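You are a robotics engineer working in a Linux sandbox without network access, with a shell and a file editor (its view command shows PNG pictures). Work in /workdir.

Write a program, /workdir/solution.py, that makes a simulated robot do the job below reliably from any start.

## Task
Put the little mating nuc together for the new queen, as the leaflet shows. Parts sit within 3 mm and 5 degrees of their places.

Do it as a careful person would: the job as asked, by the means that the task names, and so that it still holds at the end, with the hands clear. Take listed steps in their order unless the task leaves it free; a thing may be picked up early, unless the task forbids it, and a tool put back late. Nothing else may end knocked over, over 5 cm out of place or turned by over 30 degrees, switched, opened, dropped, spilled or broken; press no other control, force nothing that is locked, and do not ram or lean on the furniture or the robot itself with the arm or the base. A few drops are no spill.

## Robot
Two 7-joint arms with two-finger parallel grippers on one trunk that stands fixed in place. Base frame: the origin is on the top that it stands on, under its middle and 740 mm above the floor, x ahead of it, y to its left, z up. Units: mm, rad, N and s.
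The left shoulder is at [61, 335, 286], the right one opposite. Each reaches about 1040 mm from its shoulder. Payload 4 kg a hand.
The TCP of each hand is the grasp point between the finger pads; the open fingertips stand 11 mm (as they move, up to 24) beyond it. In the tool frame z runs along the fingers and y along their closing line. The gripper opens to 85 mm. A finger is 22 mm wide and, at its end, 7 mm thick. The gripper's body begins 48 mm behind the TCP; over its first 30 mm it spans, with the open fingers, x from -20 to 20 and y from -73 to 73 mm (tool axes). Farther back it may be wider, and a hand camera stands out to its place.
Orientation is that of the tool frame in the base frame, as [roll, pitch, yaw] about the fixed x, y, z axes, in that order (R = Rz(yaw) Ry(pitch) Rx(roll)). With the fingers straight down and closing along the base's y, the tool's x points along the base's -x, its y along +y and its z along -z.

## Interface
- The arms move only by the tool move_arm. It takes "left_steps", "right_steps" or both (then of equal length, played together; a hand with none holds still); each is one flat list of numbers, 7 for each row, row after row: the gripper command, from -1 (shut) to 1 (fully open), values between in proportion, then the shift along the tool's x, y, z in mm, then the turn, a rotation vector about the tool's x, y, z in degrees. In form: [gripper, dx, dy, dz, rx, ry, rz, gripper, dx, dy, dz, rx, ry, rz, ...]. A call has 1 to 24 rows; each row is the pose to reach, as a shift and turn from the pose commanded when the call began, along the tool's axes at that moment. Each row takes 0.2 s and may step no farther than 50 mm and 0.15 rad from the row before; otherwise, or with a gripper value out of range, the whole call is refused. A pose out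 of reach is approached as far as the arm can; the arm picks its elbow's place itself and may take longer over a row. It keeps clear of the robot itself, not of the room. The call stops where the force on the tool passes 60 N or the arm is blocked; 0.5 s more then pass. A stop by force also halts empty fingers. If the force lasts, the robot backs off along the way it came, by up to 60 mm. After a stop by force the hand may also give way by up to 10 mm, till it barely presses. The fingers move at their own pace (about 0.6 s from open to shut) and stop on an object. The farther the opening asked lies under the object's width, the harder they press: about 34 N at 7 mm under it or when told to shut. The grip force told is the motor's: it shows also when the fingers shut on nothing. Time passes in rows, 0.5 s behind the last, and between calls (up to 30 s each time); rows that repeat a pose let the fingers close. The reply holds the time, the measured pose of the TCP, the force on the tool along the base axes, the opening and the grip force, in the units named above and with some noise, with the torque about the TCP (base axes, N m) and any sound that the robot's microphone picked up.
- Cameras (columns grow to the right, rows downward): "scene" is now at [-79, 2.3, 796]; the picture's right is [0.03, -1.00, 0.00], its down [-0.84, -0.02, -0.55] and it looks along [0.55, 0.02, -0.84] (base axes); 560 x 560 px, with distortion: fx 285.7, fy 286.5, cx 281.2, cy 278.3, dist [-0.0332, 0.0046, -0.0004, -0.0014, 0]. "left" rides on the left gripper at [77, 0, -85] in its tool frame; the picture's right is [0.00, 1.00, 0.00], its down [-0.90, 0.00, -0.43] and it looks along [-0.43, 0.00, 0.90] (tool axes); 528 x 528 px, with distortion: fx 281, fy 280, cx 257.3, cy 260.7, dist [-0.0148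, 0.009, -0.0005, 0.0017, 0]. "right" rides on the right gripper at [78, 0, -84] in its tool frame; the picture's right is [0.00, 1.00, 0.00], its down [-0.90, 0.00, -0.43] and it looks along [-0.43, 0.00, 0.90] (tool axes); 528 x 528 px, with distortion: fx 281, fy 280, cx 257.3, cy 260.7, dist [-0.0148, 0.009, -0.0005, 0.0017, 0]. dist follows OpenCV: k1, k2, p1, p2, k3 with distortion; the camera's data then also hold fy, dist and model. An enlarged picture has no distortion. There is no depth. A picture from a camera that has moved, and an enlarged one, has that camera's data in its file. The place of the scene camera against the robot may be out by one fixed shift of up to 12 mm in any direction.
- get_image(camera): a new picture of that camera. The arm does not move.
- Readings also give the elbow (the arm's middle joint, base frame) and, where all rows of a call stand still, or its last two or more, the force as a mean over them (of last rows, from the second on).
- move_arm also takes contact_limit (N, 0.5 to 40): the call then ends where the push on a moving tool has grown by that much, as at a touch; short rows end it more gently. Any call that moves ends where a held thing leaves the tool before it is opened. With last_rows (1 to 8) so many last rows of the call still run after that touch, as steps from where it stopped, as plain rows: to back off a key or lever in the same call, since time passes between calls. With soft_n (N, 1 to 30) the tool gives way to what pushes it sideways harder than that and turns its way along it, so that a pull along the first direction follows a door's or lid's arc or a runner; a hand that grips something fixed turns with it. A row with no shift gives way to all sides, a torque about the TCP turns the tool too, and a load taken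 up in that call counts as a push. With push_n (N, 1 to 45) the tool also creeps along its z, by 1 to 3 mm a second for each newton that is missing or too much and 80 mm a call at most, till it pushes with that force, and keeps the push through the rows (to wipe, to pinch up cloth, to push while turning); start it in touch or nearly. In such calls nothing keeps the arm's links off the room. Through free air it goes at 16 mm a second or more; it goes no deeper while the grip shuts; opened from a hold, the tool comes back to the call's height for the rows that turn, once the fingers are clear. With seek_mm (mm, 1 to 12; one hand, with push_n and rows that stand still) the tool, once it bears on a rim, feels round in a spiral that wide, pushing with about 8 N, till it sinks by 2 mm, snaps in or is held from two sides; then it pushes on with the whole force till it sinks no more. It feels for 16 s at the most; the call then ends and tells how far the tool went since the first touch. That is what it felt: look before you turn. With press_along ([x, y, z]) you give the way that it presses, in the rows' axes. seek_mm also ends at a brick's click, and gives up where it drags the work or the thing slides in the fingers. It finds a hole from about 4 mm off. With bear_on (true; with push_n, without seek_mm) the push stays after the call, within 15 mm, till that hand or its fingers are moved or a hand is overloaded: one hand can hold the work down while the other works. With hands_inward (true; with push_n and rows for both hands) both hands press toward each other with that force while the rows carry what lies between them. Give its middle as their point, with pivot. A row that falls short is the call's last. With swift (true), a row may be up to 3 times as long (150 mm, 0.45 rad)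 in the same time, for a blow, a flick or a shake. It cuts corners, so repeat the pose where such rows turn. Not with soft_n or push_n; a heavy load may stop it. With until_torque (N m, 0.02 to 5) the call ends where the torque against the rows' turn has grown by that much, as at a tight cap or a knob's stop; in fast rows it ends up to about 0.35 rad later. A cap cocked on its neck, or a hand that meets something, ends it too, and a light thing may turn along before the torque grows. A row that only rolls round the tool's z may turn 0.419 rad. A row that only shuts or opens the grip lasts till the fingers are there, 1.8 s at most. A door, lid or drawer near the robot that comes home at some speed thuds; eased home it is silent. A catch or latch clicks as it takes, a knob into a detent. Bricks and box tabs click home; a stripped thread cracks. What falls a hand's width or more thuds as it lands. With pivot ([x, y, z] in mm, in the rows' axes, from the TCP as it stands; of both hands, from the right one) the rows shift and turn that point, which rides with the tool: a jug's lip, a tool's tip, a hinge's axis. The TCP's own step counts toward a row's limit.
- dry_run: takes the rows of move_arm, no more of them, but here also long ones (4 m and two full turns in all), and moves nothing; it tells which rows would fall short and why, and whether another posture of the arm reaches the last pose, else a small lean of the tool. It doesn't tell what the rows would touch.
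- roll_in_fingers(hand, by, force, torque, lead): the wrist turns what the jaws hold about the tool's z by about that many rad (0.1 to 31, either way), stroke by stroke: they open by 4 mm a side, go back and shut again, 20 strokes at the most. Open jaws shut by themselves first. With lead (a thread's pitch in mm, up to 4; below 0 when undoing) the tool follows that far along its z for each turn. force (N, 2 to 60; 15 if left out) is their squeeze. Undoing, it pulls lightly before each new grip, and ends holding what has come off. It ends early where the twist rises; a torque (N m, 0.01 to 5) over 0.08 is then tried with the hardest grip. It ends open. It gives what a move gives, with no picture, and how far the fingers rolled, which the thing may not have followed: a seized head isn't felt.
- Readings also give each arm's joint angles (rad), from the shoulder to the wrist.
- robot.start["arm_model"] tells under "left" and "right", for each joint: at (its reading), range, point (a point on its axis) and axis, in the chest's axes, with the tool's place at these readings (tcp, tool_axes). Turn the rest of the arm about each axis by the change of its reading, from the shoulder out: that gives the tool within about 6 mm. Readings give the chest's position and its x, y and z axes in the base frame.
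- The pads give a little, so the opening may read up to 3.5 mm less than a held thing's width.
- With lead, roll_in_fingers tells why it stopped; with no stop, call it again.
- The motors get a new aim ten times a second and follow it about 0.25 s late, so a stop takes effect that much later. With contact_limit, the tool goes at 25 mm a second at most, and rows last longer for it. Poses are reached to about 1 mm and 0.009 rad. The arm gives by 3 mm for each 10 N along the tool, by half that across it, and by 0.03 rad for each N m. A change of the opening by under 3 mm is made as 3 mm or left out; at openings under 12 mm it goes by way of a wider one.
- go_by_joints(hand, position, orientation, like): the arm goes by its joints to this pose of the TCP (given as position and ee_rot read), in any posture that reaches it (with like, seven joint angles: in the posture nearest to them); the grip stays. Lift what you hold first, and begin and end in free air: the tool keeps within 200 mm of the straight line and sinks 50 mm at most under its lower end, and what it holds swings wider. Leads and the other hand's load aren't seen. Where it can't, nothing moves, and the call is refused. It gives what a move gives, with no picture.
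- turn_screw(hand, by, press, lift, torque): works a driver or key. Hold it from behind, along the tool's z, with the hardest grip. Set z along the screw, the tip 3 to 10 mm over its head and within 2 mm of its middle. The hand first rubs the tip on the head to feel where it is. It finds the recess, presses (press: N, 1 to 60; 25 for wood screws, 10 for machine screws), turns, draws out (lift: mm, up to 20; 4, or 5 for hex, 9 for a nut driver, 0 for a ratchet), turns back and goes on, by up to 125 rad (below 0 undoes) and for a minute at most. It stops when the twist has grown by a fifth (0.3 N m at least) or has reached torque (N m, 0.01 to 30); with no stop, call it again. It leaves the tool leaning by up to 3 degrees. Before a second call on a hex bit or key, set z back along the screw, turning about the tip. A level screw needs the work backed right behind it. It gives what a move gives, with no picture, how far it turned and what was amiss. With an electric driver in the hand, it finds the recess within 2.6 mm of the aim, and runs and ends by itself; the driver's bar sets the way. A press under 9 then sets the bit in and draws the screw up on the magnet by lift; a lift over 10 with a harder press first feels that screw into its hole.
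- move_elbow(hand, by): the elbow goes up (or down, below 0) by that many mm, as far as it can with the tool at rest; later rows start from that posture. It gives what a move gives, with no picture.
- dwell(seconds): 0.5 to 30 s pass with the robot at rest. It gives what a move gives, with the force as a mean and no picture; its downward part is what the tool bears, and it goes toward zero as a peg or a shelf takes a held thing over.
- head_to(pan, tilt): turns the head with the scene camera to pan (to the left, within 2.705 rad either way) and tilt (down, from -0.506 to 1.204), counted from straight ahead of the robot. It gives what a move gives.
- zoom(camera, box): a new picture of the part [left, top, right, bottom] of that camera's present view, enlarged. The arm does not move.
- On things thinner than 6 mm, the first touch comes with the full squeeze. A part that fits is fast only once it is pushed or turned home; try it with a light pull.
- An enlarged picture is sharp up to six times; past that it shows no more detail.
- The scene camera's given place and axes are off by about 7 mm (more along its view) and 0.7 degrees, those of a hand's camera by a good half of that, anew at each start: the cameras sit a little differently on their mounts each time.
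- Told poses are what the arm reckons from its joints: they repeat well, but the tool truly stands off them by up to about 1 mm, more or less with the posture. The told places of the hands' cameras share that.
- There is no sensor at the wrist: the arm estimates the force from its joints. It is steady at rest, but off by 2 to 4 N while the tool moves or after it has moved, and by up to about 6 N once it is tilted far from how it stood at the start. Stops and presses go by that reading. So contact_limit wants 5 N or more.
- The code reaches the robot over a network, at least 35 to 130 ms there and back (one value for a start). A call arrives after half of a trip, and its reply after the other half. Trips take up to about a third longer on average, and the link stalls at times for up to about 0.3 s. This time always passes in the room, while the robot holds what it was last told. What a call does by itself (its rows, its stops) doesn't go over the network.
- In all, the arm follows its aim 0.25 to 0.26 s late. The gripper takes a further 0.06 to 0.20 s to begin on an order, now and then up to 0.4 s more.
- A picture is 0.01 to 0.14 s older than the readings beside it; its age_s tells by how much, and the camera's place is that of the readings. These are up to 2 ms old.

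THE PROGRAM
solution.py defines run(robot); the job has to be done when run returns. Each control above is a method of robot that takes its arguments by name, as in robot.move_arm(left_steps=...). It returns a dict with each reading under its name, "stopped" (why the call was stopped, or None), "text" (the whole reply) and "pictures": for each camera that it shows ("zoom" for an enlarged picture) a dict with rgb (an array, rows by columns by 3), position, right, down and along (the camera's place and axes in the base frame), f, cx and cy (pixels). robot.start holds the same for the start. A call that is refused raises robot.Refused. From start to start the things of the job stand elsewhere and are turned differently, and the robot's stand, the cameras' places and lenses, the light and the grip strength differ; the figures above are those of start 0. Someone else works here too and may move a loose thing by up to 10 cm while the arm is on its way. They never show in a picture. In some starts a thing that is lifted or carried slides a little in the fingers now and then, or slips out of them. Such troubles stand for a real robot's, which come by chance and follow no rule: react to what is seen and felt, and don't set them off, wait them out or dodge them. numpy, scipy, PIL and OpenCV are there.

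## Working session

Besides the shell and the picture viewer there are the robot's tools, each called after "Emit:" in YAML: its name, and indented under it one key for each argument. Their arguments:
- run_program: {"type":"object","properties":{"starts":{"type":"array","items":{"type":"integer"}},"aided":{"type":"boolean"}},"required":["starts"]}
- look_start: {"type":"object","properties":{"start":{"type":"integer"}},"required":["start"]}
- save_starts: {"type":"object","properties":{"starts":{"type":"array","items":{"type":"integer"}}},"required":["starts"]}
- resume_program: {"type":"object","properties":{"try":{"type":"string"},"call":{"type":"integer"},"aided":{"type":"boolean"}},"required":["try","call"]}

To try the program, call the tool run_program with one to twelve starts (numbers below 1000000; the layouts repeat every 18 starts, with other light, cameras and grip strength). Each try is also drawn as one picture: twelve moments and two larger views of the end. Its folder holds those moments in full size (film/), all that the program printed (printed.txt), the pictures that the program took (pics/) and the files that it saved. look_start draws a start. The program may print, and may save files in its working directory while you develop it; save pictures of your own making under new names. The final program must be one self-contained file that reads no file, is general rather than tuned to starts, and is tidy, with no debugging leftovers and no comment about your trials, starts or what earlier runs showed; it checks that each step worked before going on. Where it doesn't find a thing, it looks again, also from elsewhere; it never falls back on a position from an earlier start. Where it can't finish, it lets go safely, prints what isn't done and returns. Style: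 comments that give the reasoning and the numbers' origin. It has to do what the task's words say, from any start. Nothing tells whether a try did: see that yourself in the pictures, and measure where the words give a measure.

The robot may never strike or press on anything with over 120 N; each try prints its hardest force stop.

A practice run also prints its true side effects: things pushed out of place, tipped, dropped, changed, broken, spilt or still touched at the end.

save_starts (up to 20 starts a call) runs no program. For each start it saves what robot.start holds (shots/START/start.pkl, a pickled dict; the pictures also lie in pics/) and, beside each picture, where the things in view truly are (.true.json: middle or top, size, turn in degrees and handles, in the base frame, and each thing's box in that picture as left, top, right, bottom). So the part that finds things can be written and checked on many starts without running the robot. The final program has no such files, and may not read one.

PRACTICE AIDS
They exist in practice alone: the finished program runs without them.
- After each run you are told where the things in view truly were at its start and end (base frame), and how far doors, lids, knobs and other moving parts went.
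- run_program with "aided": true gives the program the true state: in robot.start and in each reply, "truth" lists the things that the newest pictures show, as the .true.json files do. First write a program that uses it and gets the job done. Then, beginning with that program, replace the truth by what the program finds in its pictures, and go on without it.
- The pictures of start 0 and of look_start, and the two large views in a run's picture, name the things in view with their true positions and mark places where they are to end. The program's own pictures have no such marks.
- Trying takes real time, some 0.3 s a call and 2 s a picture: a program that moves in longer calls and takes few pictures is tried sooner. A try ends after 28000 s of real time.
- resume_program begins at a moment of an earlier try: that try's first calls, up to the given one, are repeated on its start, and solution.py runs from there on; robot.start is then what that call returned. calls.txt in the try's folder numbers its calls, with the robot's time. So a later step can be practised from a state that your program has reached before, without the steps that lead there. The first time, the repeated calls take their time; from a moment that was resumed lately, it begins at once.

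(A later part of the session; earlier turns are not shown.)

```bash
cd /workdir; cat src/c_view.py
```

```text
# ---------------------------------------------------------------- pictures, and fitting shapes to their edges

class Thing:
    """A shape and its pose: in the base frame, or in that of its holder, which is a hand's name or another thing."""

    def __init__(self, shape, T=None, holder=None, slack=0):
        self.shape, self.T, self.holder = shape, T, holder
        self.slack = slack  # extra room to keep from it, where its pose is known only roughly

    @property
    def held(self):
        return isinstance(self.holder, str)

    def frame(self, tools=None):
        return tools[self.holder] if self.held else np.eye(4) if self.holder is None else self.holder.T

    def place(self, tools=None):
        return self.frame(tools) @ self.T


class Camera:
    """What is learnt about a camera: how it sits on its mount against what is told, and how it shows the mat."""

    def __init__(self, name):
        self.name, self.mount, self.cast = name, np.eye(4), np.array([-0.08, -0.04, 0], np.float32)


def sample(image, pixels):
    pixels = pixels.astype(np.float32)
    return cv2.remap(image, pixels[..., 0], pixels[..., 1], cv2.INTER_LINEAR, borderMode=cv2.BORDER_CONSTANT)


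def likeness(tints, numbers):
    """How much like the numbered colours these tints are, from 0 to 1."""
    u, v, spread_u, spread_v, low, high = np.moveaxis(COLOUR_TABLE[numbers], -1, 0)
    level = tints[..., 2]
    off = ((tints[..., 0] - u) / spread_u) ** 2 + ((tints[..., 1] - v) / spread_v) ** 2
    off += ((level - np.clip(level, low, high)) / 0.1) ** 2
    return 1 / (1 + (off / 4) ** 2)


def covered(eye, points, things, tools, balls=None, inset=0.15):
    """Which points (base frame) do these things and balls hide from the eye?"""
    way = points - eye

    def passes(centres, radii):
        nearest = np.clip(way @ (centres - eye).T / np.sum(way * way, 1)[:, None], 0, 1)[..., None] * way[:, None]
        return np.any(np.linalg.norm(nearest - (centres - eye), axis=2) < radii, axis=1)

    hidden = np.zeros(len(points), bool) if balls is None else passes(balls[:, :3], balls[:, 3])
    for thing in things:
        T = thing.place(tools)
        maybe = ~hidden & passes(apply(T, thing.shape.middle[None]), thing.shape.radius)
        if maybe.any() and not thing.shape.clear:
            hidden[maybe] = thing.shape.hides(apply(inv(T), eye), apply(inv(T), points[maybe]), inset)
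    return hidden


class View:
    """A picture without distortion, with the hands' poses, their openings and the arms (as balls) at that time."""

    def __init__(self, picture, camera, tools=None, openings=None, balls=None):
        self.camera, self.tools, self.openings, self.balls = camera, tools or {}, openings, balls
        self.f, self.centre = picture["f"], np.array([picture["cx"], picture["cy"]]) - 0.5  # told from a pixel's corner
        self.rgb = np.ascontiguousarray(picture["rgb"])
        if "dist" in picture:
            K = np.array([[self.f, 0, self.centre[0]], [0, picture["fy"], self.centre[1]], [0, 0, 1]])
            square = K.copy()
            square[1, 1] = self.f
            self.rgb = cv2.undistort(self.rgb, K, np.array(picture["dist"], float), None, square)
        axes = np.array([picture["right"], picture["down"], picture["along"]]).T
        self.told = pose(picture["position"], Rotation.from_matrix(axes).as_matrix())
        self.size = np.array(self.rgb.shape[1::-1])

    @property
    def T(self):
        return self.told @ self.camera.mount

    def project(self, points):
        T = self.T
        local = (points - T[:3, 3]) @ T[:3, :3]
        depth = np.maximum(local[..., 2], 1.0)
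        return self.centre + self.f * local[..., :2] / depth[..., None], depth

    def contains(self, pixels):
        return np.all((pixels > 2) & (pixels < self.size - 3), axis=-1)

    def rays(self, pixels):
        local = np.concatenate([(pixels - self.centre) / self.f, np.ones(np.shape(pixels)[:-1] + (1,))], -1)
        return unit(local @ self.T[:3, :3].T)

    @cached_property
    def smooth(self):
        return cv2.GaussianBlur(self.rgb.astype(np.float32), (0, 0), 0.8)

    @cached_property
    def slopes(self):
        """Colour change per pixel, to the right and downward."""
        return cv2.Sobel(self.smooth, -1, 1, 0, scale=1 / 8), cv2.Sobel(self.smooth, -1, 0, 1, scale=1 / 8)

    def tints(self, pixels=None):
        """The colours at these pixels (or at all), in the terms of COLOURS."""
        level = np.log((self.smooth if pixels is None else sample(self.smooth, pixels)) + 8)
        return level @ np.array([[1, 0, 1 / 3], [-1, -1, 1 / 3], [0, 1, 1 / 3]], np.float32) - self.camera.cast

    def grippers(self):
        return [Thing(gripper_shape(round(self.openings[h]), h != self.camera.name), T) for h, T in self.tools.items()]

    def hidden(self, thing, points, things):
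        """Which of a thing's points lie behind one of these things or the robot? The grippers are taken 1 mm larger,
        so that their edges are not mistaken for a part's."""
        eye = self.T[:3, 3]
        if thing.shape is PADS:
            return np.full(len(points), thing.holder != self.camera.name)
        return (covered(eye, points, things, self.tools, self.balls)
                | covered(eye, points, self.grippers(), self.tools, inset=-1.0))

    def outline(self, thing, others):
        """Numbers of the thing's edge samples that this picture can show."""
        edges, T = thing.shape.edges, thing.place(self.tools)
        eye = apply(inv(T), self.T[:3, 3])
        to_eye = unit(eye - edges["points"])
        a, b = np.sum(to_eye * edges["n1"], 1), np.sum(to_eye * edges["n2"], 1)
        shown = (a * b < 0) | (edges["crease"] & (np.minimum(a, b) > 0))
        shown &= np.abs(np.sum(to_eye * edges["along"], 1)) < 0.97
        points = apply(T, edges["points"])
        if thing.shape.clear:  # against the pale nuc a clear sheet's border doesn't show; its holes and its knob do
            border = np.abs(edges["points"][:, :2] / thing.shape.high[:2]).max(1) > 0.99
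            bodies = [t for t in others if t.shape is BODY]
            shown &= ~(border & covered(self.T[:3, 3], 3 * points - 2 * self.T[:3, 3], bodies, self.tools, inset=-2))
        numbers = np.flatnonzero(shown & self.contains(self.project(points)[0]))
        hidden = self.hidden(thing, points[numbers], list(others)) | thing.shape.hides(eye, edges["points"][numbers])
        return numbers[~hidden]

    def skin_tints(self, thing, others):
        """The tints at the thing's visible skin samples, and the colours that belong there."""
        skin, T = thing.shape.skin, thing.place(self.tools)
        eye = apply(inv(T), self.T[:3, 3])
        points = apply(T, skin["points"])
        pixels = self.project(points)[0]
        facing = np.sum(skin["normals"] * unit(eye - skin["points"]), 1) > 0.15
        numbers = np.flatnonzero(facing & self.contains(pixels))
        numbers = numbers[::len(numbers) // 400 + 1]
        hidden = self.hidden(thing, points[numbers], others) | thing.shape.hides(eye, skin["points"][numbers])
        numbers = numbers[~hidden]
        if not len(numbers):
            return np.zeros((0, 3)), numbers
        return self.tints(pixels[numbers, None])[:, 0], skin["colour"][numbers]


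class Match:
    """For each visible edge sample of a thing: the picture's four strongest edges that run beside it."""

    def __init__(self, view, thing, others, reach):
        self.view, self.thing = view, thing
        self.numbers = view.outline(thing, others)
        self.count = len(self.numbers)
        if not self.count:
            return
        edges, T = thing.shape.edges, thing.place(view.tools)
        self.points = edges["points"][self.numbers]
        world = apply(T, self.points)
        self.pixels, depth = view.project(world)
        along = unit(view.project(world + edges["along"][self.numbers] @ T[:3, :3].T)[0] - self.pixels)
        self.across = along[:, ::-1] * (1, -1)
        self.mm = depth / view.f
        half = int(np.clip(reach / np.median(self.mm), 3, 60)) + 1
        line = self.pixels[:, None] + np.arange(-half, half + 1)[None, :, None] * self.across[:, None]
        gx, gy = (sum(sample(g, line + k * along[:, None]) for k in (-1.5, 0, 1.5)) / 3 for g in view.slopes)
        cx, cy = self.across.T[:, :, None, None].astype(np.float32)
        strength = np.linalg.norm(gx * cx + gy * cy, axis=2)
        slanted = np.linalg.norm(gy * cx - gx * cy, axis=2)
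        before, here, after = strength[:, :-2], strength[:, 1:-1], strength[:, 2:]
        peaks = np.where((here >= before) & (here > after) & (slanted[:, 1:-1] < 0.6 * here), here, 0)
        peaks /= sample(view.smooth, line[:, 1:-1]).mean(2) + 25  # so that shade hides no edge
        best = np.argsort(-peaks, axis=1)[:, :4]
        before, here, after, peaks = (np.take_along_axis(a, best, 1) for a in (before, here, after, peaks))
        self.found = best + 1 - half + np.clip((after - before) / (2 * (2 * here - before - after) + 1e-9), -1, 1)
        # A slope of 0.012 a pixel is the grain of the pictures; from about 0.05 on an edge is beyond doubt.
        self.trust = np.clip((peaks - 0.012) / 0.04, 0, 1) * (0.6 + 0.4 * peaks / (peaks[:, :1] + 1e-9))
        self.trust *= 0.1 + 0.9 * self.right_colours(T, depth)

    def right_colours(self, T, depth):
        """An edge counts where the part's colour lies on the part's side, and not beyond its outline."""
        view, shape = self.view, self.thing.shape
        eye, sides = view.T[:3, 3], (2, -2)
        ends = [eye + view.rays(self.pixels + k * self.across) * 3 * depth[:, None] for k in sides]
        wanted = [shape.colour_on(apply(inv(T), eye), apply(inv(T), e))[:, None] for e in ends]
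        tints = [view.tints(self.pixels[:, None] + (self.found + k)[..., None] * self.across[:, None]) for k in sides]
        right = np.ones_like(self.found)
        for mine, opposite, tint, beyond in zip(wanted, wanted[::-1], tints, tints[::-1]):
            if shape.clear:  # a clear sheet lightens whatever lies behind it
                right *= np.where((mine == COLOUR_NUMBER["clear"]) & (opposite < 0), 0.3 + 0.7 * (
                    (tint[..., 2] > beyond[..., 2]) | (beyond[..., 2] > 5.1)), 1)
                continue
            outside = np.where(opposite < 0, 1, 1 - 0.6 * likeness(tint, opposite))
            right *= np.where(mine < 0, outside, 0.15 + 0.85 * likeness(tint, mine))
        return right

    def misses(self, spread):
        """For each sample: mm from the model's edge to the likeliest edge of the picture, and its weight."""
        pixels = self.view.project(apply(self.thing.place(self.view.tools), self.points))[0]
        miss = (self.found - np.sum((pixels - self.pixels) * self.across, 1)[:, None]) * self.mm[:, None]
        spread = np.maximum(spread, 0.8 * self.mm)[:, None]
        weight = self.trust * np.exp(-0.5 * (miss / spread) ** 2)
        pick = np.arange(self.count), weight.argmax(1)
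        return miss[pick], weight[pick]

    def gradients(self):
        """How the misses shrink with a step of the thing, and with a step of the camera on its mount."""
        view, thing = self.view, self.thing
        T, C = thing.place(view.tools), view.T
        world = apply(T, self.points)
        local = (world - C[:3, 3]) @ C[:3, :3]
        g = np.c_[self.across, -np.sum(self.across * local[:, :2], 1) / local[:, 2]]
        of_camera = -np.c_[g, np.cross(local, g)]
        parent = thing.frame(view.tools)[:3, :3]
        g, lever = g @ C[:3, :3].T @ parent, (world - apply(T, thing.shape.middle)) @ parent
        return np.c_[g, np.cross(lever, g)], of_camera


def fit(views, things, others=(), reaches=(6, 3, 1.5), priors=None, cameras=()):
    """Move the things, and the given cameras on their mounts, till the shapes' edges lie on the pictures' edges.

    reaches: how far off (mm) edges are sought, round by round. priors: for a thing, the pose that is expected and six
    standard deviations (mm and rad, about its middle).
    """
    priors = priors or {}
    size = 6 * (len(things) + len(cameras))
    middles = [pose(t.shape.middle) for t in things]
    for reach in reaches:
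        matches = [(i, Match(view, thing, [t for t in (*things, *others) if t is not thing], reach))
                   for view in views for i, thing in enumerate(things)]
        for spread in reach * np.array([0.6, 0.45, 0.3, 0.2]):
            H, b = np.zeros((size, size)), np.zeros(size)
            for i, match in matches:
                if not match.count:
                    continue
                miss, weight = match.misses(spread)
                J = np.zeros((match.count, size))
                J[:, 6 * i:6 * i + 6], of_camera = match.gradients()
                if match.view.camera in cameras:
                    k = 6 * (len(things) + cameras.index(match.view.camera))
                    J[:, k:k + 6] = of_camera
                # Neighbouring samples err together, so each counts for less than its own precision.
                weight = weight / (0.3 + 2 * match.mm + spread) ** 2
                H += J.T @ (J * weight[:, None])
                b += J.T @ (weight * miss)
            pulls = [(step_between(t.T @ m, priors[t][0] @ m), priors[t][1]) if t in priors
                     else (np.zeros(6), [10] * 3 + [0.2] * 3) for t, m in zip(things, middles)]
            # The task tells how far off the cameras are: about 4 mm and 0.4 degrees, the scene camera more.
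            pulls += [(step_between(c.mount, np.eye(4)), np.repeat((12, 0.012) if c.name == "scene" else (6, 0.005), 3))
                      for c in cameras]
            for i, (pull, sigma) in enumerate(pulls):
                block = np.arange(6 * i, 6 * i + 6)
                H[block, block] += 1 / np.square(sigma)
                b[block] += pull / np.square(sigma)
            steps = np.linalg.solve(H, b).reshape(-1, 6)
            for thing, middle, step in zip(things, middles, steps):
                thing.T = nudged(thing.T @ middle, step) @ inv(middle)
            for camera, step in zip(cameras, steps[len(things):]):
                camera.mount = camera.mount @ pose(step[:3], rot(step[3:]))


def agreement(views, thing, others=(), within=0.8):
    """How well the pictures bear a thing out, from 0 to 1: the share of its edge that is found (within so many mm)
    times the share of its skin that has the right colour. Ten samples' worth of doubt is added to each."""
    others = [t for t in others if t is not thing]
    matches = [Match(view, thing, others, 2 * within) for view in views]
    found = np.concatenate([m.misses(within)[1] for m in matches if m.count] + [np.zeros(10)])
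    like = np.concatenate([likeness(*view.skin_tints(thing, others)) for view in views] + [np.full(10, 0.5)])
    return found.mean() * like.mean()
```

```bash
cd /workdir; cat src/d_find.py src/e_arm.py src/f_grips.py
```

```text
# ---------------------------------------------------------------- searching pictures for a shape

def painted(view, things):
    """What these things and the robot put into every second pixel of a picture: distances and colour numbers."""
    rays = view.rays(np.stack(np.meshgrid(*(np.arange(0, n, 2) for n in view.size)), -1)).astype(np.float32)
    depth, colour = np.full(rays.shape[:2], np.inf, np.float32), np.full(rays.shape[:2], -1)
    for thing in [t for t in things if not t.shape.clear] + view.grippers():
        T = thing.place(view.tools)
        eye = apply(inv(T), view.T[:3, 3])
        for solid in thing.shape.solids:
            pixels = view.project(apply(T, solid.corners))[0] / 2
            (x0, y0), (x1, y1) = np.clip([pixels.min(0), pixels.max(0) + 2], 0, 9999).astype(int)
            rate = rays[y0:y1, x0:x1] @ (T[:3, :3] @ solid.normals.T).astype(np.float32) + 1e-9
            cross = (solid.offsets - solid.normals @ eye).astype(np.float32) / rate
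            enter = np.where(rate < 0, cross, 0).max(-1)
            hit = (enter < np.where(rate > 0, cross, np.inf).min(-1)) & (enter < depth[y0:y1, x0:x1])
            depth[y0:y1, x0:x1][hit] = enter[hit]
            colour[y0:y1, x0:x1][hit] = COLOUR_NUMBER.get(solid.colour, -1)
    for *centre, radius in () if view.balls is None else view.balls:
        way = centre - view.T[:3, 3]
        depth[rays @ way > np.sqrt(max(way @ way - radius ** 2, 0))] = 0
    return rays, depth, colour


class Clues:
    """How much each pixel of a picture speaks for or against a shape's colours, given the things already known."""

    def __init__(self, view, shape, known):
        self.view, self.shape = view, shape
        self.rays, self.depth, colour = painted(view, known)
        tints = view.tints()[::2, ::2]
        explained = np.where(colour == COLOUR_NUMBER["paper"], 1, likeness(tints, colour) * (colour >= 0))
        explained = cv2.dilate(explained.astype(np.float32), np.ones((2, 2)))
        self.colours, self.layer = np.unique(shape.spots[1], return_inverse=True)
        like = np.stack([likeness(tints, c) for c in self.colours])
        self.gain, self.loss = like * (1 - 0.9 * explained) * (self.depth > 100), 0.5 * (1 - like)
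        self.any_gain = self.gain.max(0)

    def cells(self, pixels):
        x, y = np.moveaxis(np.clip(pixels / 2 + 0.5, 0, np.array(self.depth.shape[::-1]) - 1).astype(int), -1, 0)
        return y, x

    def scores(self, R, p):
        """For many poses at once: the share of the shape's picture with the right colour, less that with a wrong one.
        Where the colour goes on beyond the outline, it belongs to something larger and counts less."""
        view, (points, _, shares) = self.view, self.shape.spots
        eye = view.T[:3, 3]
        way = np.einsum("nij,ni->nj", R, eye - p) - self.shape.middle
        world = points @ R.transpose(0, 2, 1) + p[:, None]
        pixels = view.project(world)[0]
        y, x = self.cells(pixels)
        open_ = view.contains(pixels) & (np.linalg.norm(world - eye, axis=2) < self.depth[y, x] + 8)
        weight = shares[np.argmax(way @ DIRECTIONS.T, 1)] * open_
        rim = view.project(self.shape.hull @ R.transpose(0, 2, 1) + p[:, None])[0]
        rim = rim[np.arange(len(p))[:, None], np.argmax(rim @ COMPASS.T, 1)]
        around = np.concatenate([rim, (rim + np.roll(rim, 1, 1)) / 2], 1)
        around += unit(around - around.mean(1, keepdims=True)) * (2 + 6 * view.f / np.linalg.norm(way, axis=1))[:, None, None]
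        beyond = self.any_gain[self.cells(around)].mean(1)
        return (np.sum(weight * self.gain[self.layer, y, x], 1) * (1 - beyond)
                - np.sum(weight * self.loss[self.layer, y, x], 1))

    def guesses(self, R, heights):
        """Places for the shape in these turns and at these heights that put a spot of it on a pixel of its colour."""
        points, _, shares = self.shape.spots
        spot = RANDOM.choice(len(points), len(R), p=shares.sum(0, float) / shares.sum(dtype=float))
        rays = np.zeros((len(R), 3))
        for layer, gain in enumerate(self.gain):
            chance = (cv2.blur(gain, (2, 2)) ** 3 * (self.rays[..., 2] < -0.25)).ravel().astype(float) + 1e-12
            some = self.layer[spot] == layer
            rays[some] = self.rays.reshape(-1, 3)[RANDOM.choice(len(chance), some.sum(), p=chance / chance.sum())]
        lever, eye = np.einsum("nij,nj->ni", R, points[spot]), self.view.T[:3, 3]
        return eye + rays * ((heights + lever[:, 2] - eye[2]) / np.minimum(rays[:, 2], -0.1))[:, None] - lever


COMPASS = np.array([(np.cos(a), np.sin(a)) for a in np.arange(8) * np.pi / 4])


def search(shape, views, known, stands_on=None, near=None, around=130, wanted=6):
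    """The likeliest rough poses of a shape: upright on a top of a given height, or else in any turn.

    Guesses from the pixels of its colours climb in random steps; a guess that lies flat on the mat stays flat.
    """
    clues = [Clues(view, shape, known) for view in views]

    def lowest(R):
        return (shape.hull @ R.transpose(0, 2, 1))[..., 2].min(1)

    def score(R, p):
        middle = p + R @ shape.middle
        fair = (p[:, 2] + lowest(R) > -3) & (np.abs(middle[:, :2] - (450, 0)) < (550, 800)).all(1)  # within reach
        if near is not None:
            fair &= np.linalg.norm(middle[:, :2] - near[:2], axis=1) < around + shape.radius
        return np.where(fair, sum(c.scores(R, p) for c in clues), -9)

    def distinct(R, p, scores, count, mm, degrees):
        middles, taken, free = p + R @ shape.middle, [], np.ones(len(p), bool)
        while len(taken) < count and free.any():
            i = np.flatnonzero(free)[scores[free].argmax()]
            taken.append(i)
            free &= ((np.linalg.norm(middles - middles[i], axis=1) > mm)
                     | (np.sum(R * R[i], (1, 2)) < 1 + 2 * np.cos(np.radians(degrees))))
        return np.array(taken)

    count = 4000
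    kind = RANDOM.integers(0, 3 if stands_on is None else 1, count)  # upright, lying, or anyhow
    R = np.where((kind == 1)[:, None, None], shape.rests[RANDOM.integers(0, len(shape.rests), count)], np.eye(3))
    R = Rotation.from_euler("z", RANDOM.uniform(0, 2 * np.pi, (count, 1))).as_matrix() @ R
    flat = kind < 2
    R[~flat] = Rotation.random(np.sum(~flat), RANDOM).as_matrix()
    flat &= (RANDOM.random(count) < 0.7) | (stands_on is not None)
    heights = (MAT if stands_on is None else stands_on) + ~flat * 110 * RANDOM.random(count) ** 3 - lowest(R)
    p = np.vstack([c.guesses(R[k], heights[k]) for c, k in zip(clues, np.array_split(np.arange(count), len(clues)))])
    scores = score(R, p)
    for keep, size in zip((100, 80, 60, 50, 40, 30, 24, 20, 16, 14, 12, 12), np.geomspace(0.3, 0.02, 12)):
        best = distinct(R, p, scores, keep, 0.4 * shape.radius, 35)
        parents = np.repeat(best, 800 // keep)
        R, p, flat = R[parents], p[parents], flat[parents]
        steps = RANDOM.normal(0, size, (len(p), 6)) * RANDOM.uniform(0.2, 1.3, (len(p), 2)).repeat(3, 1)
        steps[flat, 2:5], steps[::800 // keep] = 0, 0
        middles = p + R @ shape.middle + steps[:, :3] * 0.7 * shape.radius
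        R = Rotation.from_rotvec(1.5 * steps[:, 3:]).as_matrix() @ R
        p = middles - R @ shape.middle
        scores = score(R, p)
    return [pose(p[i], R[i]) for i in distinct(R, p, scores, wanted, 0.4 * shape.radius, 35)]


def balance(view, things=()):
    """Learn a camera's colour cast from the mat: from where it is known to lie, else from the commonest dark grey."""
    rays, _, colour = painted(view, things)
    tints = view.tints()[::2, ::2]
    if things:
        tints = tints[colour == COLOUR_NUMBER["mat"]]
    else:
        ground = view.T[:2, 3] + rays[..., :2] * (view.T[2, 3] / np.maximum(-rays[..., 2:], 0.01))
        tints = tints[(np.abs(ground - (500, 0)) < (250, 400)).all(-1)]
    tints = tints[(np.abs(tints - (0, 0, 4.5)) < (0.15, 0.15, 0.4)).all(1), :2]
    if len(tints) > 200:
        some = tints[::len(tints) // 200]
        close = np.linalg.norm(some[:, None] - some, axis=2) < 0.025
        view.camera.cast[:2] += some[close[close.sum(1).argmax()]].mean(0)


def search_board(view):
    """The two ways round in which the board's rectangle covers the most grey mat and the least bare wood."""
    best = -np.inf, None
    grid = np.stack([*np.meshgrid(np.arange(-800, 800, 5), np.arange(-600, 600, 5)), np.full((240, 320), MAT)], -1)
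    middle = shift(450)
    tints = view.tints(view.project(apply(middle, grid))[0])
    evidence = (likeness(tints, COLOUR_NUMBER["mat"]) - (tints[..., 0] - tints[..., 1] > 0.35)).astype(np.float32)
    for degrees in range(180):
        T = turn(EZ, degrees)
        turned = sample(evidence, (apply(T, grid)[..., :2] - grid[0, 0, :2]) / 5)
        cover = cv2.blur(turned, (846 // 5, 306 // 5), borderType=cv2.BORDER_CONSTANT)
        if cover.max() > best[0]:
            best = cover.max(), middle @ T @ shift(*grid.reshape(-1, 3)[cover.argmax(), :2])
    return [best[1], best[1] @ turn(EZ, 180)]


def gap_between(thing, others):
    """The narrowest gap from a resting thing to the others and the table; below 0 where it would reach into one."""
    points = apply(thing.T, thing.shape.probes)
    gaps = [points[:, 2].min()]
    for other in others:
        if other is not thing and other.holder is not thing and not other.held:
            T = other.place()
            gaps.append(other.shape.distance(apply(inv(T), points)).min())
            gaps.append(thing.shape.distance(apply(inv(thing.T) @ T, other.shape.probes)).min())
    return min(gaps)


def standing(T, give=1.0):
    """A prior for fit: the thing stands level at this pose's height, give or take so many mm."""
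    return shift(*T[:3, 3]) @ turn(EZ, heading(T)), [50, 50, give, 0.003, 0.003, 0.5]


def best_of(thing, poses, views, others, reaches=(8, 4, 2, 1.2), within=0.8, prior=None):
    """Fit the thing from each of these poses and leave it at the best; the results as (score, pose), best first."""
    results = []
    for thing.T in poses:
        fit(views, [thing], others, reaches, prior and {thing: prior(thing.T)})
        score = agreement(views, thing, others, within)
        if prior is None:  # a resting thing neither floats nor sinks into another
            score /= 1 + (gap_between(thing, others) / (5 * within)) ** 4
        results.append((score, thing.T))
    results.sort(key=lambda result: -result[0])
    thing.T = results[0][1]
    return results


# ---------------------------------------------------------------- the arms

class Trouble(Exception):
    """A step did not work out as planned."""


def rows_between(A, B, long_way=False, mm=45, degrees=8):
    """Poses from A to B in steps that one row may make. The fingers swing the short way and roll either way."""
    across = np.cross(A[:3, 2], B[:3, 2])
    swing = unit(across) * np.arctan2(np.linalg.norm(across), A[:3, 2] @ B[:3, 2])
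    roll = np.radians(heading(inv(pose(R=rot(swing)) @ A) @ B))
    if long_way:
        roll -= np.copysign(2 * np.pi, roll)
    count = int(max(apart(A, B) / mm, np.degrees(np.hypot(roll, np.linalg.norm(swing))) / degrees)) + 1
    return [pose(A[:3, 3] + k * (B[:3, 3] - A[:3, 3]), rot(k * swing) @ A[:3, :3] @ rot(k * roll * EZ))
            for k in np.arange(1, count + 1) / count]


def raised(T, by):
    return shift(z=by) @ T


class Arm:
    """One arm: its joints' geometry, its camera, its last readings and the opening that it was last asked for."""

    def __init__(self, name, start):
        self.name, self.side = name, 1 if name == "left" else -1
        model, chest = start["arm_model"][name], pose(start["chest position"], np.transpose(start["chest axes"]))
        self.zero, self.range = np.array(model["at"]), np.array(model["range"])
        self.points, self.axes = apply(chest, model["point"]), unit(model["axis"] @ chest[:3, :3].T)
        self.tool = chest @ pose(model["tcp"], Rotation.from_matrix(np.transpose(model["tool_axes"])).as_matrix())
        self.read(start)
        self.asked, self.camera = 85, Camera(name)
        self.eye = inv(self.T) @ View(start["pictures"][name], self.camera).told

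    def read(self, reply):
        position, turned, force, joints, self.opening = (
            reply[f"{self.name}_{key}"] for key in ("position", "ee_rot", "force", "joint angles", "opening"))
        self.T = pose(position, Rotation.from_euler("xyz", turned).as_matrix())
        self.force, self.q = np.array(force), np.array(joints)

    def chain(self, q):
        """The tool's pose at these joint angles, and a point and the axis of each joint."""
        R, p, points, axes = np.eye(3), np.zeros(3), [], []
        for point, axis, by in zip(self.points, self.axes, q - self.zero):
            points.append(R @ point + p)
            axes.append(R @ axis)
            R = R @ rot(axis * by)
            p = points[-1] - R @ point
        return pose(p, R) @ self.tool, np.array(points), np.array(axes)

    def balls(self, q):
        """The links as a string of balls (x, y, z, radius), from the foot to the gripper."""
        points = self.chain(q)[1]
        stations = [points[0] * (1, 1, 0), points[1], points[3], points[5], points[6]]
        centres = np.vstack([np.linspace(a, b, n) for a, b, n in zip(stations, stations[1:], (5, 8, 6, 4))])
        return np.c_[centres, np.full(len(centres), 58)]

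    def might_reach(self, T):
        """A quick test: the wrist lies 310 mm behind the TCP, and the elbow lets it be 245 to 730 mm off the shoulder."""
        return 290 < np.linalg.norm(apply(T, (0, 0, -310)) - self.points[1]) < 715

    def pulled_in(self, T):
        """The pose, drawn level toward the shoulder as far as it needs to be within reach."""
        *level, up = apply(T, (0, 0, -310)) - self.points[1]
        excess = np.linalg.norm(level) - np.sqrt(max(700 ** 2 - up ** 2, 0))
        return shift(*(-unit(level) * max(excess, 0))) @ T

    def follow(self, q, rows):
        """The joints at each row, as the arm takes the least joint motion; None if one would come near its limit."""
        course = []
        low, high = np.minimum(self.range[:, 0] + 0.15, q), np.maximum(self.range[:, 1] - 0.15, q)
        low[3] = min(0.35, q[3])  # a stretched elbow makes the other joints race
        for row in rows:
            for _ in range(2):
                T, points, axes = self.chain(q)
                J = np.vstack([np.cross(axes, T[:3, 3] - points).T / 300, axes.T])
                miss = np.append((row[:3, 3] - T[:3, 3]) / 300, cv2.Rodrigues(row[:3, :3] @ T[:3, :3].T)[0])
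                step = J.T @ np.linalg.solve(J @ J.T + 1e-4 * np.eye(6), miss)
                q = q + step
                if np.abs(step).max() > 0.5:
                    return None
            if np.any(q < low - 0.02) or np.any(q > high + 0.02):
                return None
            course.append(q)
        return course


# ---------------------------------------------------------------- ways to hold the parts, and their places in the nuc

class Grip:
    """The tool's pose in a part's frame, the width between the pads, and how much the grip is disliked."""

    def __init__(self, T, width, cost):
        self.T, self.width, self.cost = T, width, cost


def grips(anchors, closing, width, approaches, beyond, leans=(0,), cost=0.0, skews=(0,)):
    """Grips with the fingertips so far beyond an anchor, leaning about the closing line, the camera on either side.
    A skew leans the hand toward one finger, to keep it off a wall; friction holds the part askew between the pads."""
    found = []
    for anchor, approach, lean, skew, side in itertools.product(anchors, approaches, leans, skews, (1, -1)):
        y, z = side * unit(closing), apply(turn(closing, lean), approach)
        depth = beyond + width / 2 * abs(np.sin(np.radians(skew))) - fingertip(width)
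        T = pose(anchor, np.c_[np.cross(y, z), y, z]) @ turn(EX, skew) @ shift(z=depth)
        found.append(Grip(T, width, cost + abs(lean) / 25 + abs(skew) / 5))
    return found


def round_grips(anchor, width, approach, beyond, leans, cost=0.0):
    return [grip for a in np.radians(range(0, 180, 30))
            for grip in grips([anchor], (np.cos(a), np.sin(a), 0), width, [approach], beyond, leans, cost)]


SLIGHT, WIDE = (0, 12, -12, 25, -25), (0, 20, -20, 40, -40)
ANY = (0, 22, -22, 45, -45, 67, -67, 90, -90)

# The bars are held by their top 8 mm only: deeper, the fingers' links would meet the nuc's ledge or the next part.
# The costly grips serve to take up a part that lies on its side, for the other hand to take it over.
FRAME_GRIPS = (grips([(0, 0, 74)], EX, 12, [-EZ], 4, SLIGHT)
               + grips([(0, y, 74) for y in (-30, 30)], EX, 12, [-EZ], 4, WIDE, 3)
               + grips([(0, y, 39) for y in (-28, 0, 28)], EZ, 78, [EX, -EX], 2.5, SLIGHT, 4)
               + grips([(0, y, 72) for y in (-61, 61)], EZ, 12, [EX, -EX], 3, (0,), 6)
               + grips([(0, 45, 30)], EX, 8, [-EY], 4, WIDE, 4) + grips([(0, -45, 30)], EX, 8, [EY], 4, WIDE, 4)
               + grips([(0, 0, 4)], EX, 8, [EZ], 4, WIDE, 4))
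EXCLUDER_GRIPS = (grips([(0, 0, 81)], EX, 12, [-EZ], 4, SLIGHT)
                  + grips([(0, y, 81) for y in (-20, 20)], EX, 12, [-EZ], 4, WIDE, 3)
                  + grips([(2.3, y, 80) for y in (-20, 20)], EZ, 10, [-EX], 0, (0,), 6)
                  + grips([(-2.3, y, 80) for y in (-20, 20)], EZ, 10, [EX], 0, (0,), 6)
                  + grips([(0, 48, 35)], EX, 3, [-EY], 8, WIDE, 4) + grips([(0, -48, 35)], EX, 3, [EY], 8, WIDE, 4)
                  + grips([(0, 0, 5)], EX, 3, [EZ], 8, WIDE, 4))
FEEDER_GRIPS = (grips([(0, 0, 68)], EY, 12, [-EZ], 9, SLIGHT)
                + grips([(0, y, 66) for y in (-28, 28)], EX, 56, [-EZ], 6, WIDE, 4))
SLIDE_GRIPS = (grips([(0, -15.5, 67)], EX, 14, [apply(turn(EX, 10), -EZ)], 5, (0, -10, 15, 35, 55, 80))
               + grips([(0, 0, z) for z in (18, 30, 36, 42, 54)], EX, 48, [EY, -EY], 4, WIDE, 2, (0, 8, -8))
               + grips([(0, 0, 6)], EX, 48, [EZ], 8, WIDE, 2)
               + grips([(x, 0, 37) for x in (-12, 12)], EZ, 74, [EY, -EY], 3, SLIGHT, 4)
               + grips([(18, 0, 25)], EY, 3, [-EX], 8, WIDE, 2) + grips([(-18, 0, 25)], EY, 3, [EX], 8, WIDE, 2)
               + grips([(0, 0, 6)], EY, 3, [EZ], 8, WIDE, 2))
for slide_grip in SLIDE_GRIPS[:12]:  # from the knob's side, the camera sees the slide's foot and the channel
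    slide_grip.cost += 3 * (slide_grip.T[0, 1] > 0)
CROWN_GRIPS = round_grips((20, 0, 11), 15, -EZ, 5, SLIGHT[:3])
for crown_grip in CROWN_GRIPS:  # from over the near end, the camera sees three of the clear board's edges
    crown_grip.cost += 1.5 * (1 - crown_grip.T[0, 0])
PLUG_GRIPS = (round_grips((0, 0, 27), 24, -EZ, 5, (0,)) + round_grips((0, 0, 28.5), 24, -EZ, 4, (22, -22))
              + round_grips((0, 0, 31), 24, -EZ, 3.5, (42, -42), 6) + round_grips((0, 0, 6), 15, EZ, 3, ANY, 3)
              + grips([(0, 0, 16.5)], EZ, 33, [EY, -EY], 4, WIDE, 4))
CORK_GRIPS = (round_grips((0, 0, 16), 34, -EZ, 4, ANY) + round_grips((0, 0, 4), 24, EZ, 3, SLIGHT[:3], 3)
              + grips([(0, 0, 11)], EZ, 22, [EY, -EY], 4, WIDE, 4))
ROOF_GRIPS = grips([(0, 0, 44)], EY, 16, [-EZ], 7, SLIGHT)


class Part(Thing):
    """A part and what is to become of it.

    seat: its origin in the body's frame when it is in. turns: the headings in which it fits there. stops: offsets from
    the seat at which it is looked at on its way in; the second is 7 mm above where it first has to fit. nudges: the
    directions in which that fit is tight. homes: its poses in the board's racks. key: the height in the part at which
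    it has to fit. push: the force (N) with which it may be pushed home; tapered ends need more to centre themselves.
    """

    def __init__(self, name, shape, grips_=(), seat=None, turns=(), stops=(), nudges=(), homes=(), key=0, push=8):
        super().__init__(shape)
        self.name, self.grips, self.nudges, self.homes = name, grips_, nudges, homes
        self.key, self.push = key * EZ, push
        self.seats = [pose(seat) @ turn(EZ, degrees) for degrees in turns]
        self.stops = [np.array(stop if np.ndim(stop) else (0, 0, stop), float) for stop in stops]
        self.round = len(turns) > 2
        self.grip = None  # by which it is held
        self.anchor = None  # its pose in the fingers when it was last seen to have moved there
        self.views = []  # close pictures of it where it lies now
        self.sure = False  # is its pose known well enough to reach for it?
        self.last = None  # where it was lost from sight


def list_steps():
    """The leaflet's steps in their order; within a step the order is free."""
    both, any_way = (0, 180), range(0, 360, 30)
    slides = [Part(name, shape, SLIDE_GRIPS, (x, -70.3, 8), (0,), [(0, -3, 115), 48, 32], [EY, EX],
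                   [shift(rack, -115, MAT) @ turn(EZ, a) for a in both])
              for name, shape, x, rack in (("vent slide", GREEN, CHANNEL, -20), ("entrance slide", RED, -CHANNEL, -95))]
    return [
        [Part("queen excluder", EXCLUDER, EXCLUDER_GRIPS, (GROOVE, 0, 12), both, [118, 94, 79, 62], [EX, EY],
              [shift(-349, -75, MAT)])],
        [Part("feeder", FEEDER, FEEDER_GRIPS, (63.1, 0, 12), both, [118, 94, 74], [EY, EX])],
        [Part("comb frame", FRAME, FRAME_GRIPS, (x, 0, 19), both, [110, 29, 17], [EY], [shift(rack, -75, MAT)], key=66)
         for x, rack in zip(NOTCHES, (-175, -233, -291))],
        slides,
        [Part("crown board", CROWN, CROWN_GRIPS, (0, 0, 99), (0,), [55, 15], [EY, EX],
              [shift(275, -88, 19) @ turn(EZ, a) for a in both])],
        [Part("cork", CORK, CORK_GRIPS, (FEED_HOLE, 0, 93), any_way, [45, 16], [EX, EY], [shift(118, -120, 22)],
              push=14),
         Part("cell plug", PLUG, PLUG_GRIPS, (CELL_HOLE, 0, 82.5), any_way, [55, 26], [EX, EY], [shift(50, -120, 11)],
              push=14)],
        [Part("roof", ROOF, ROOF_GRIPS, (0, 0, 97), both, [55, 18], [EY, EX])],
    ]
```

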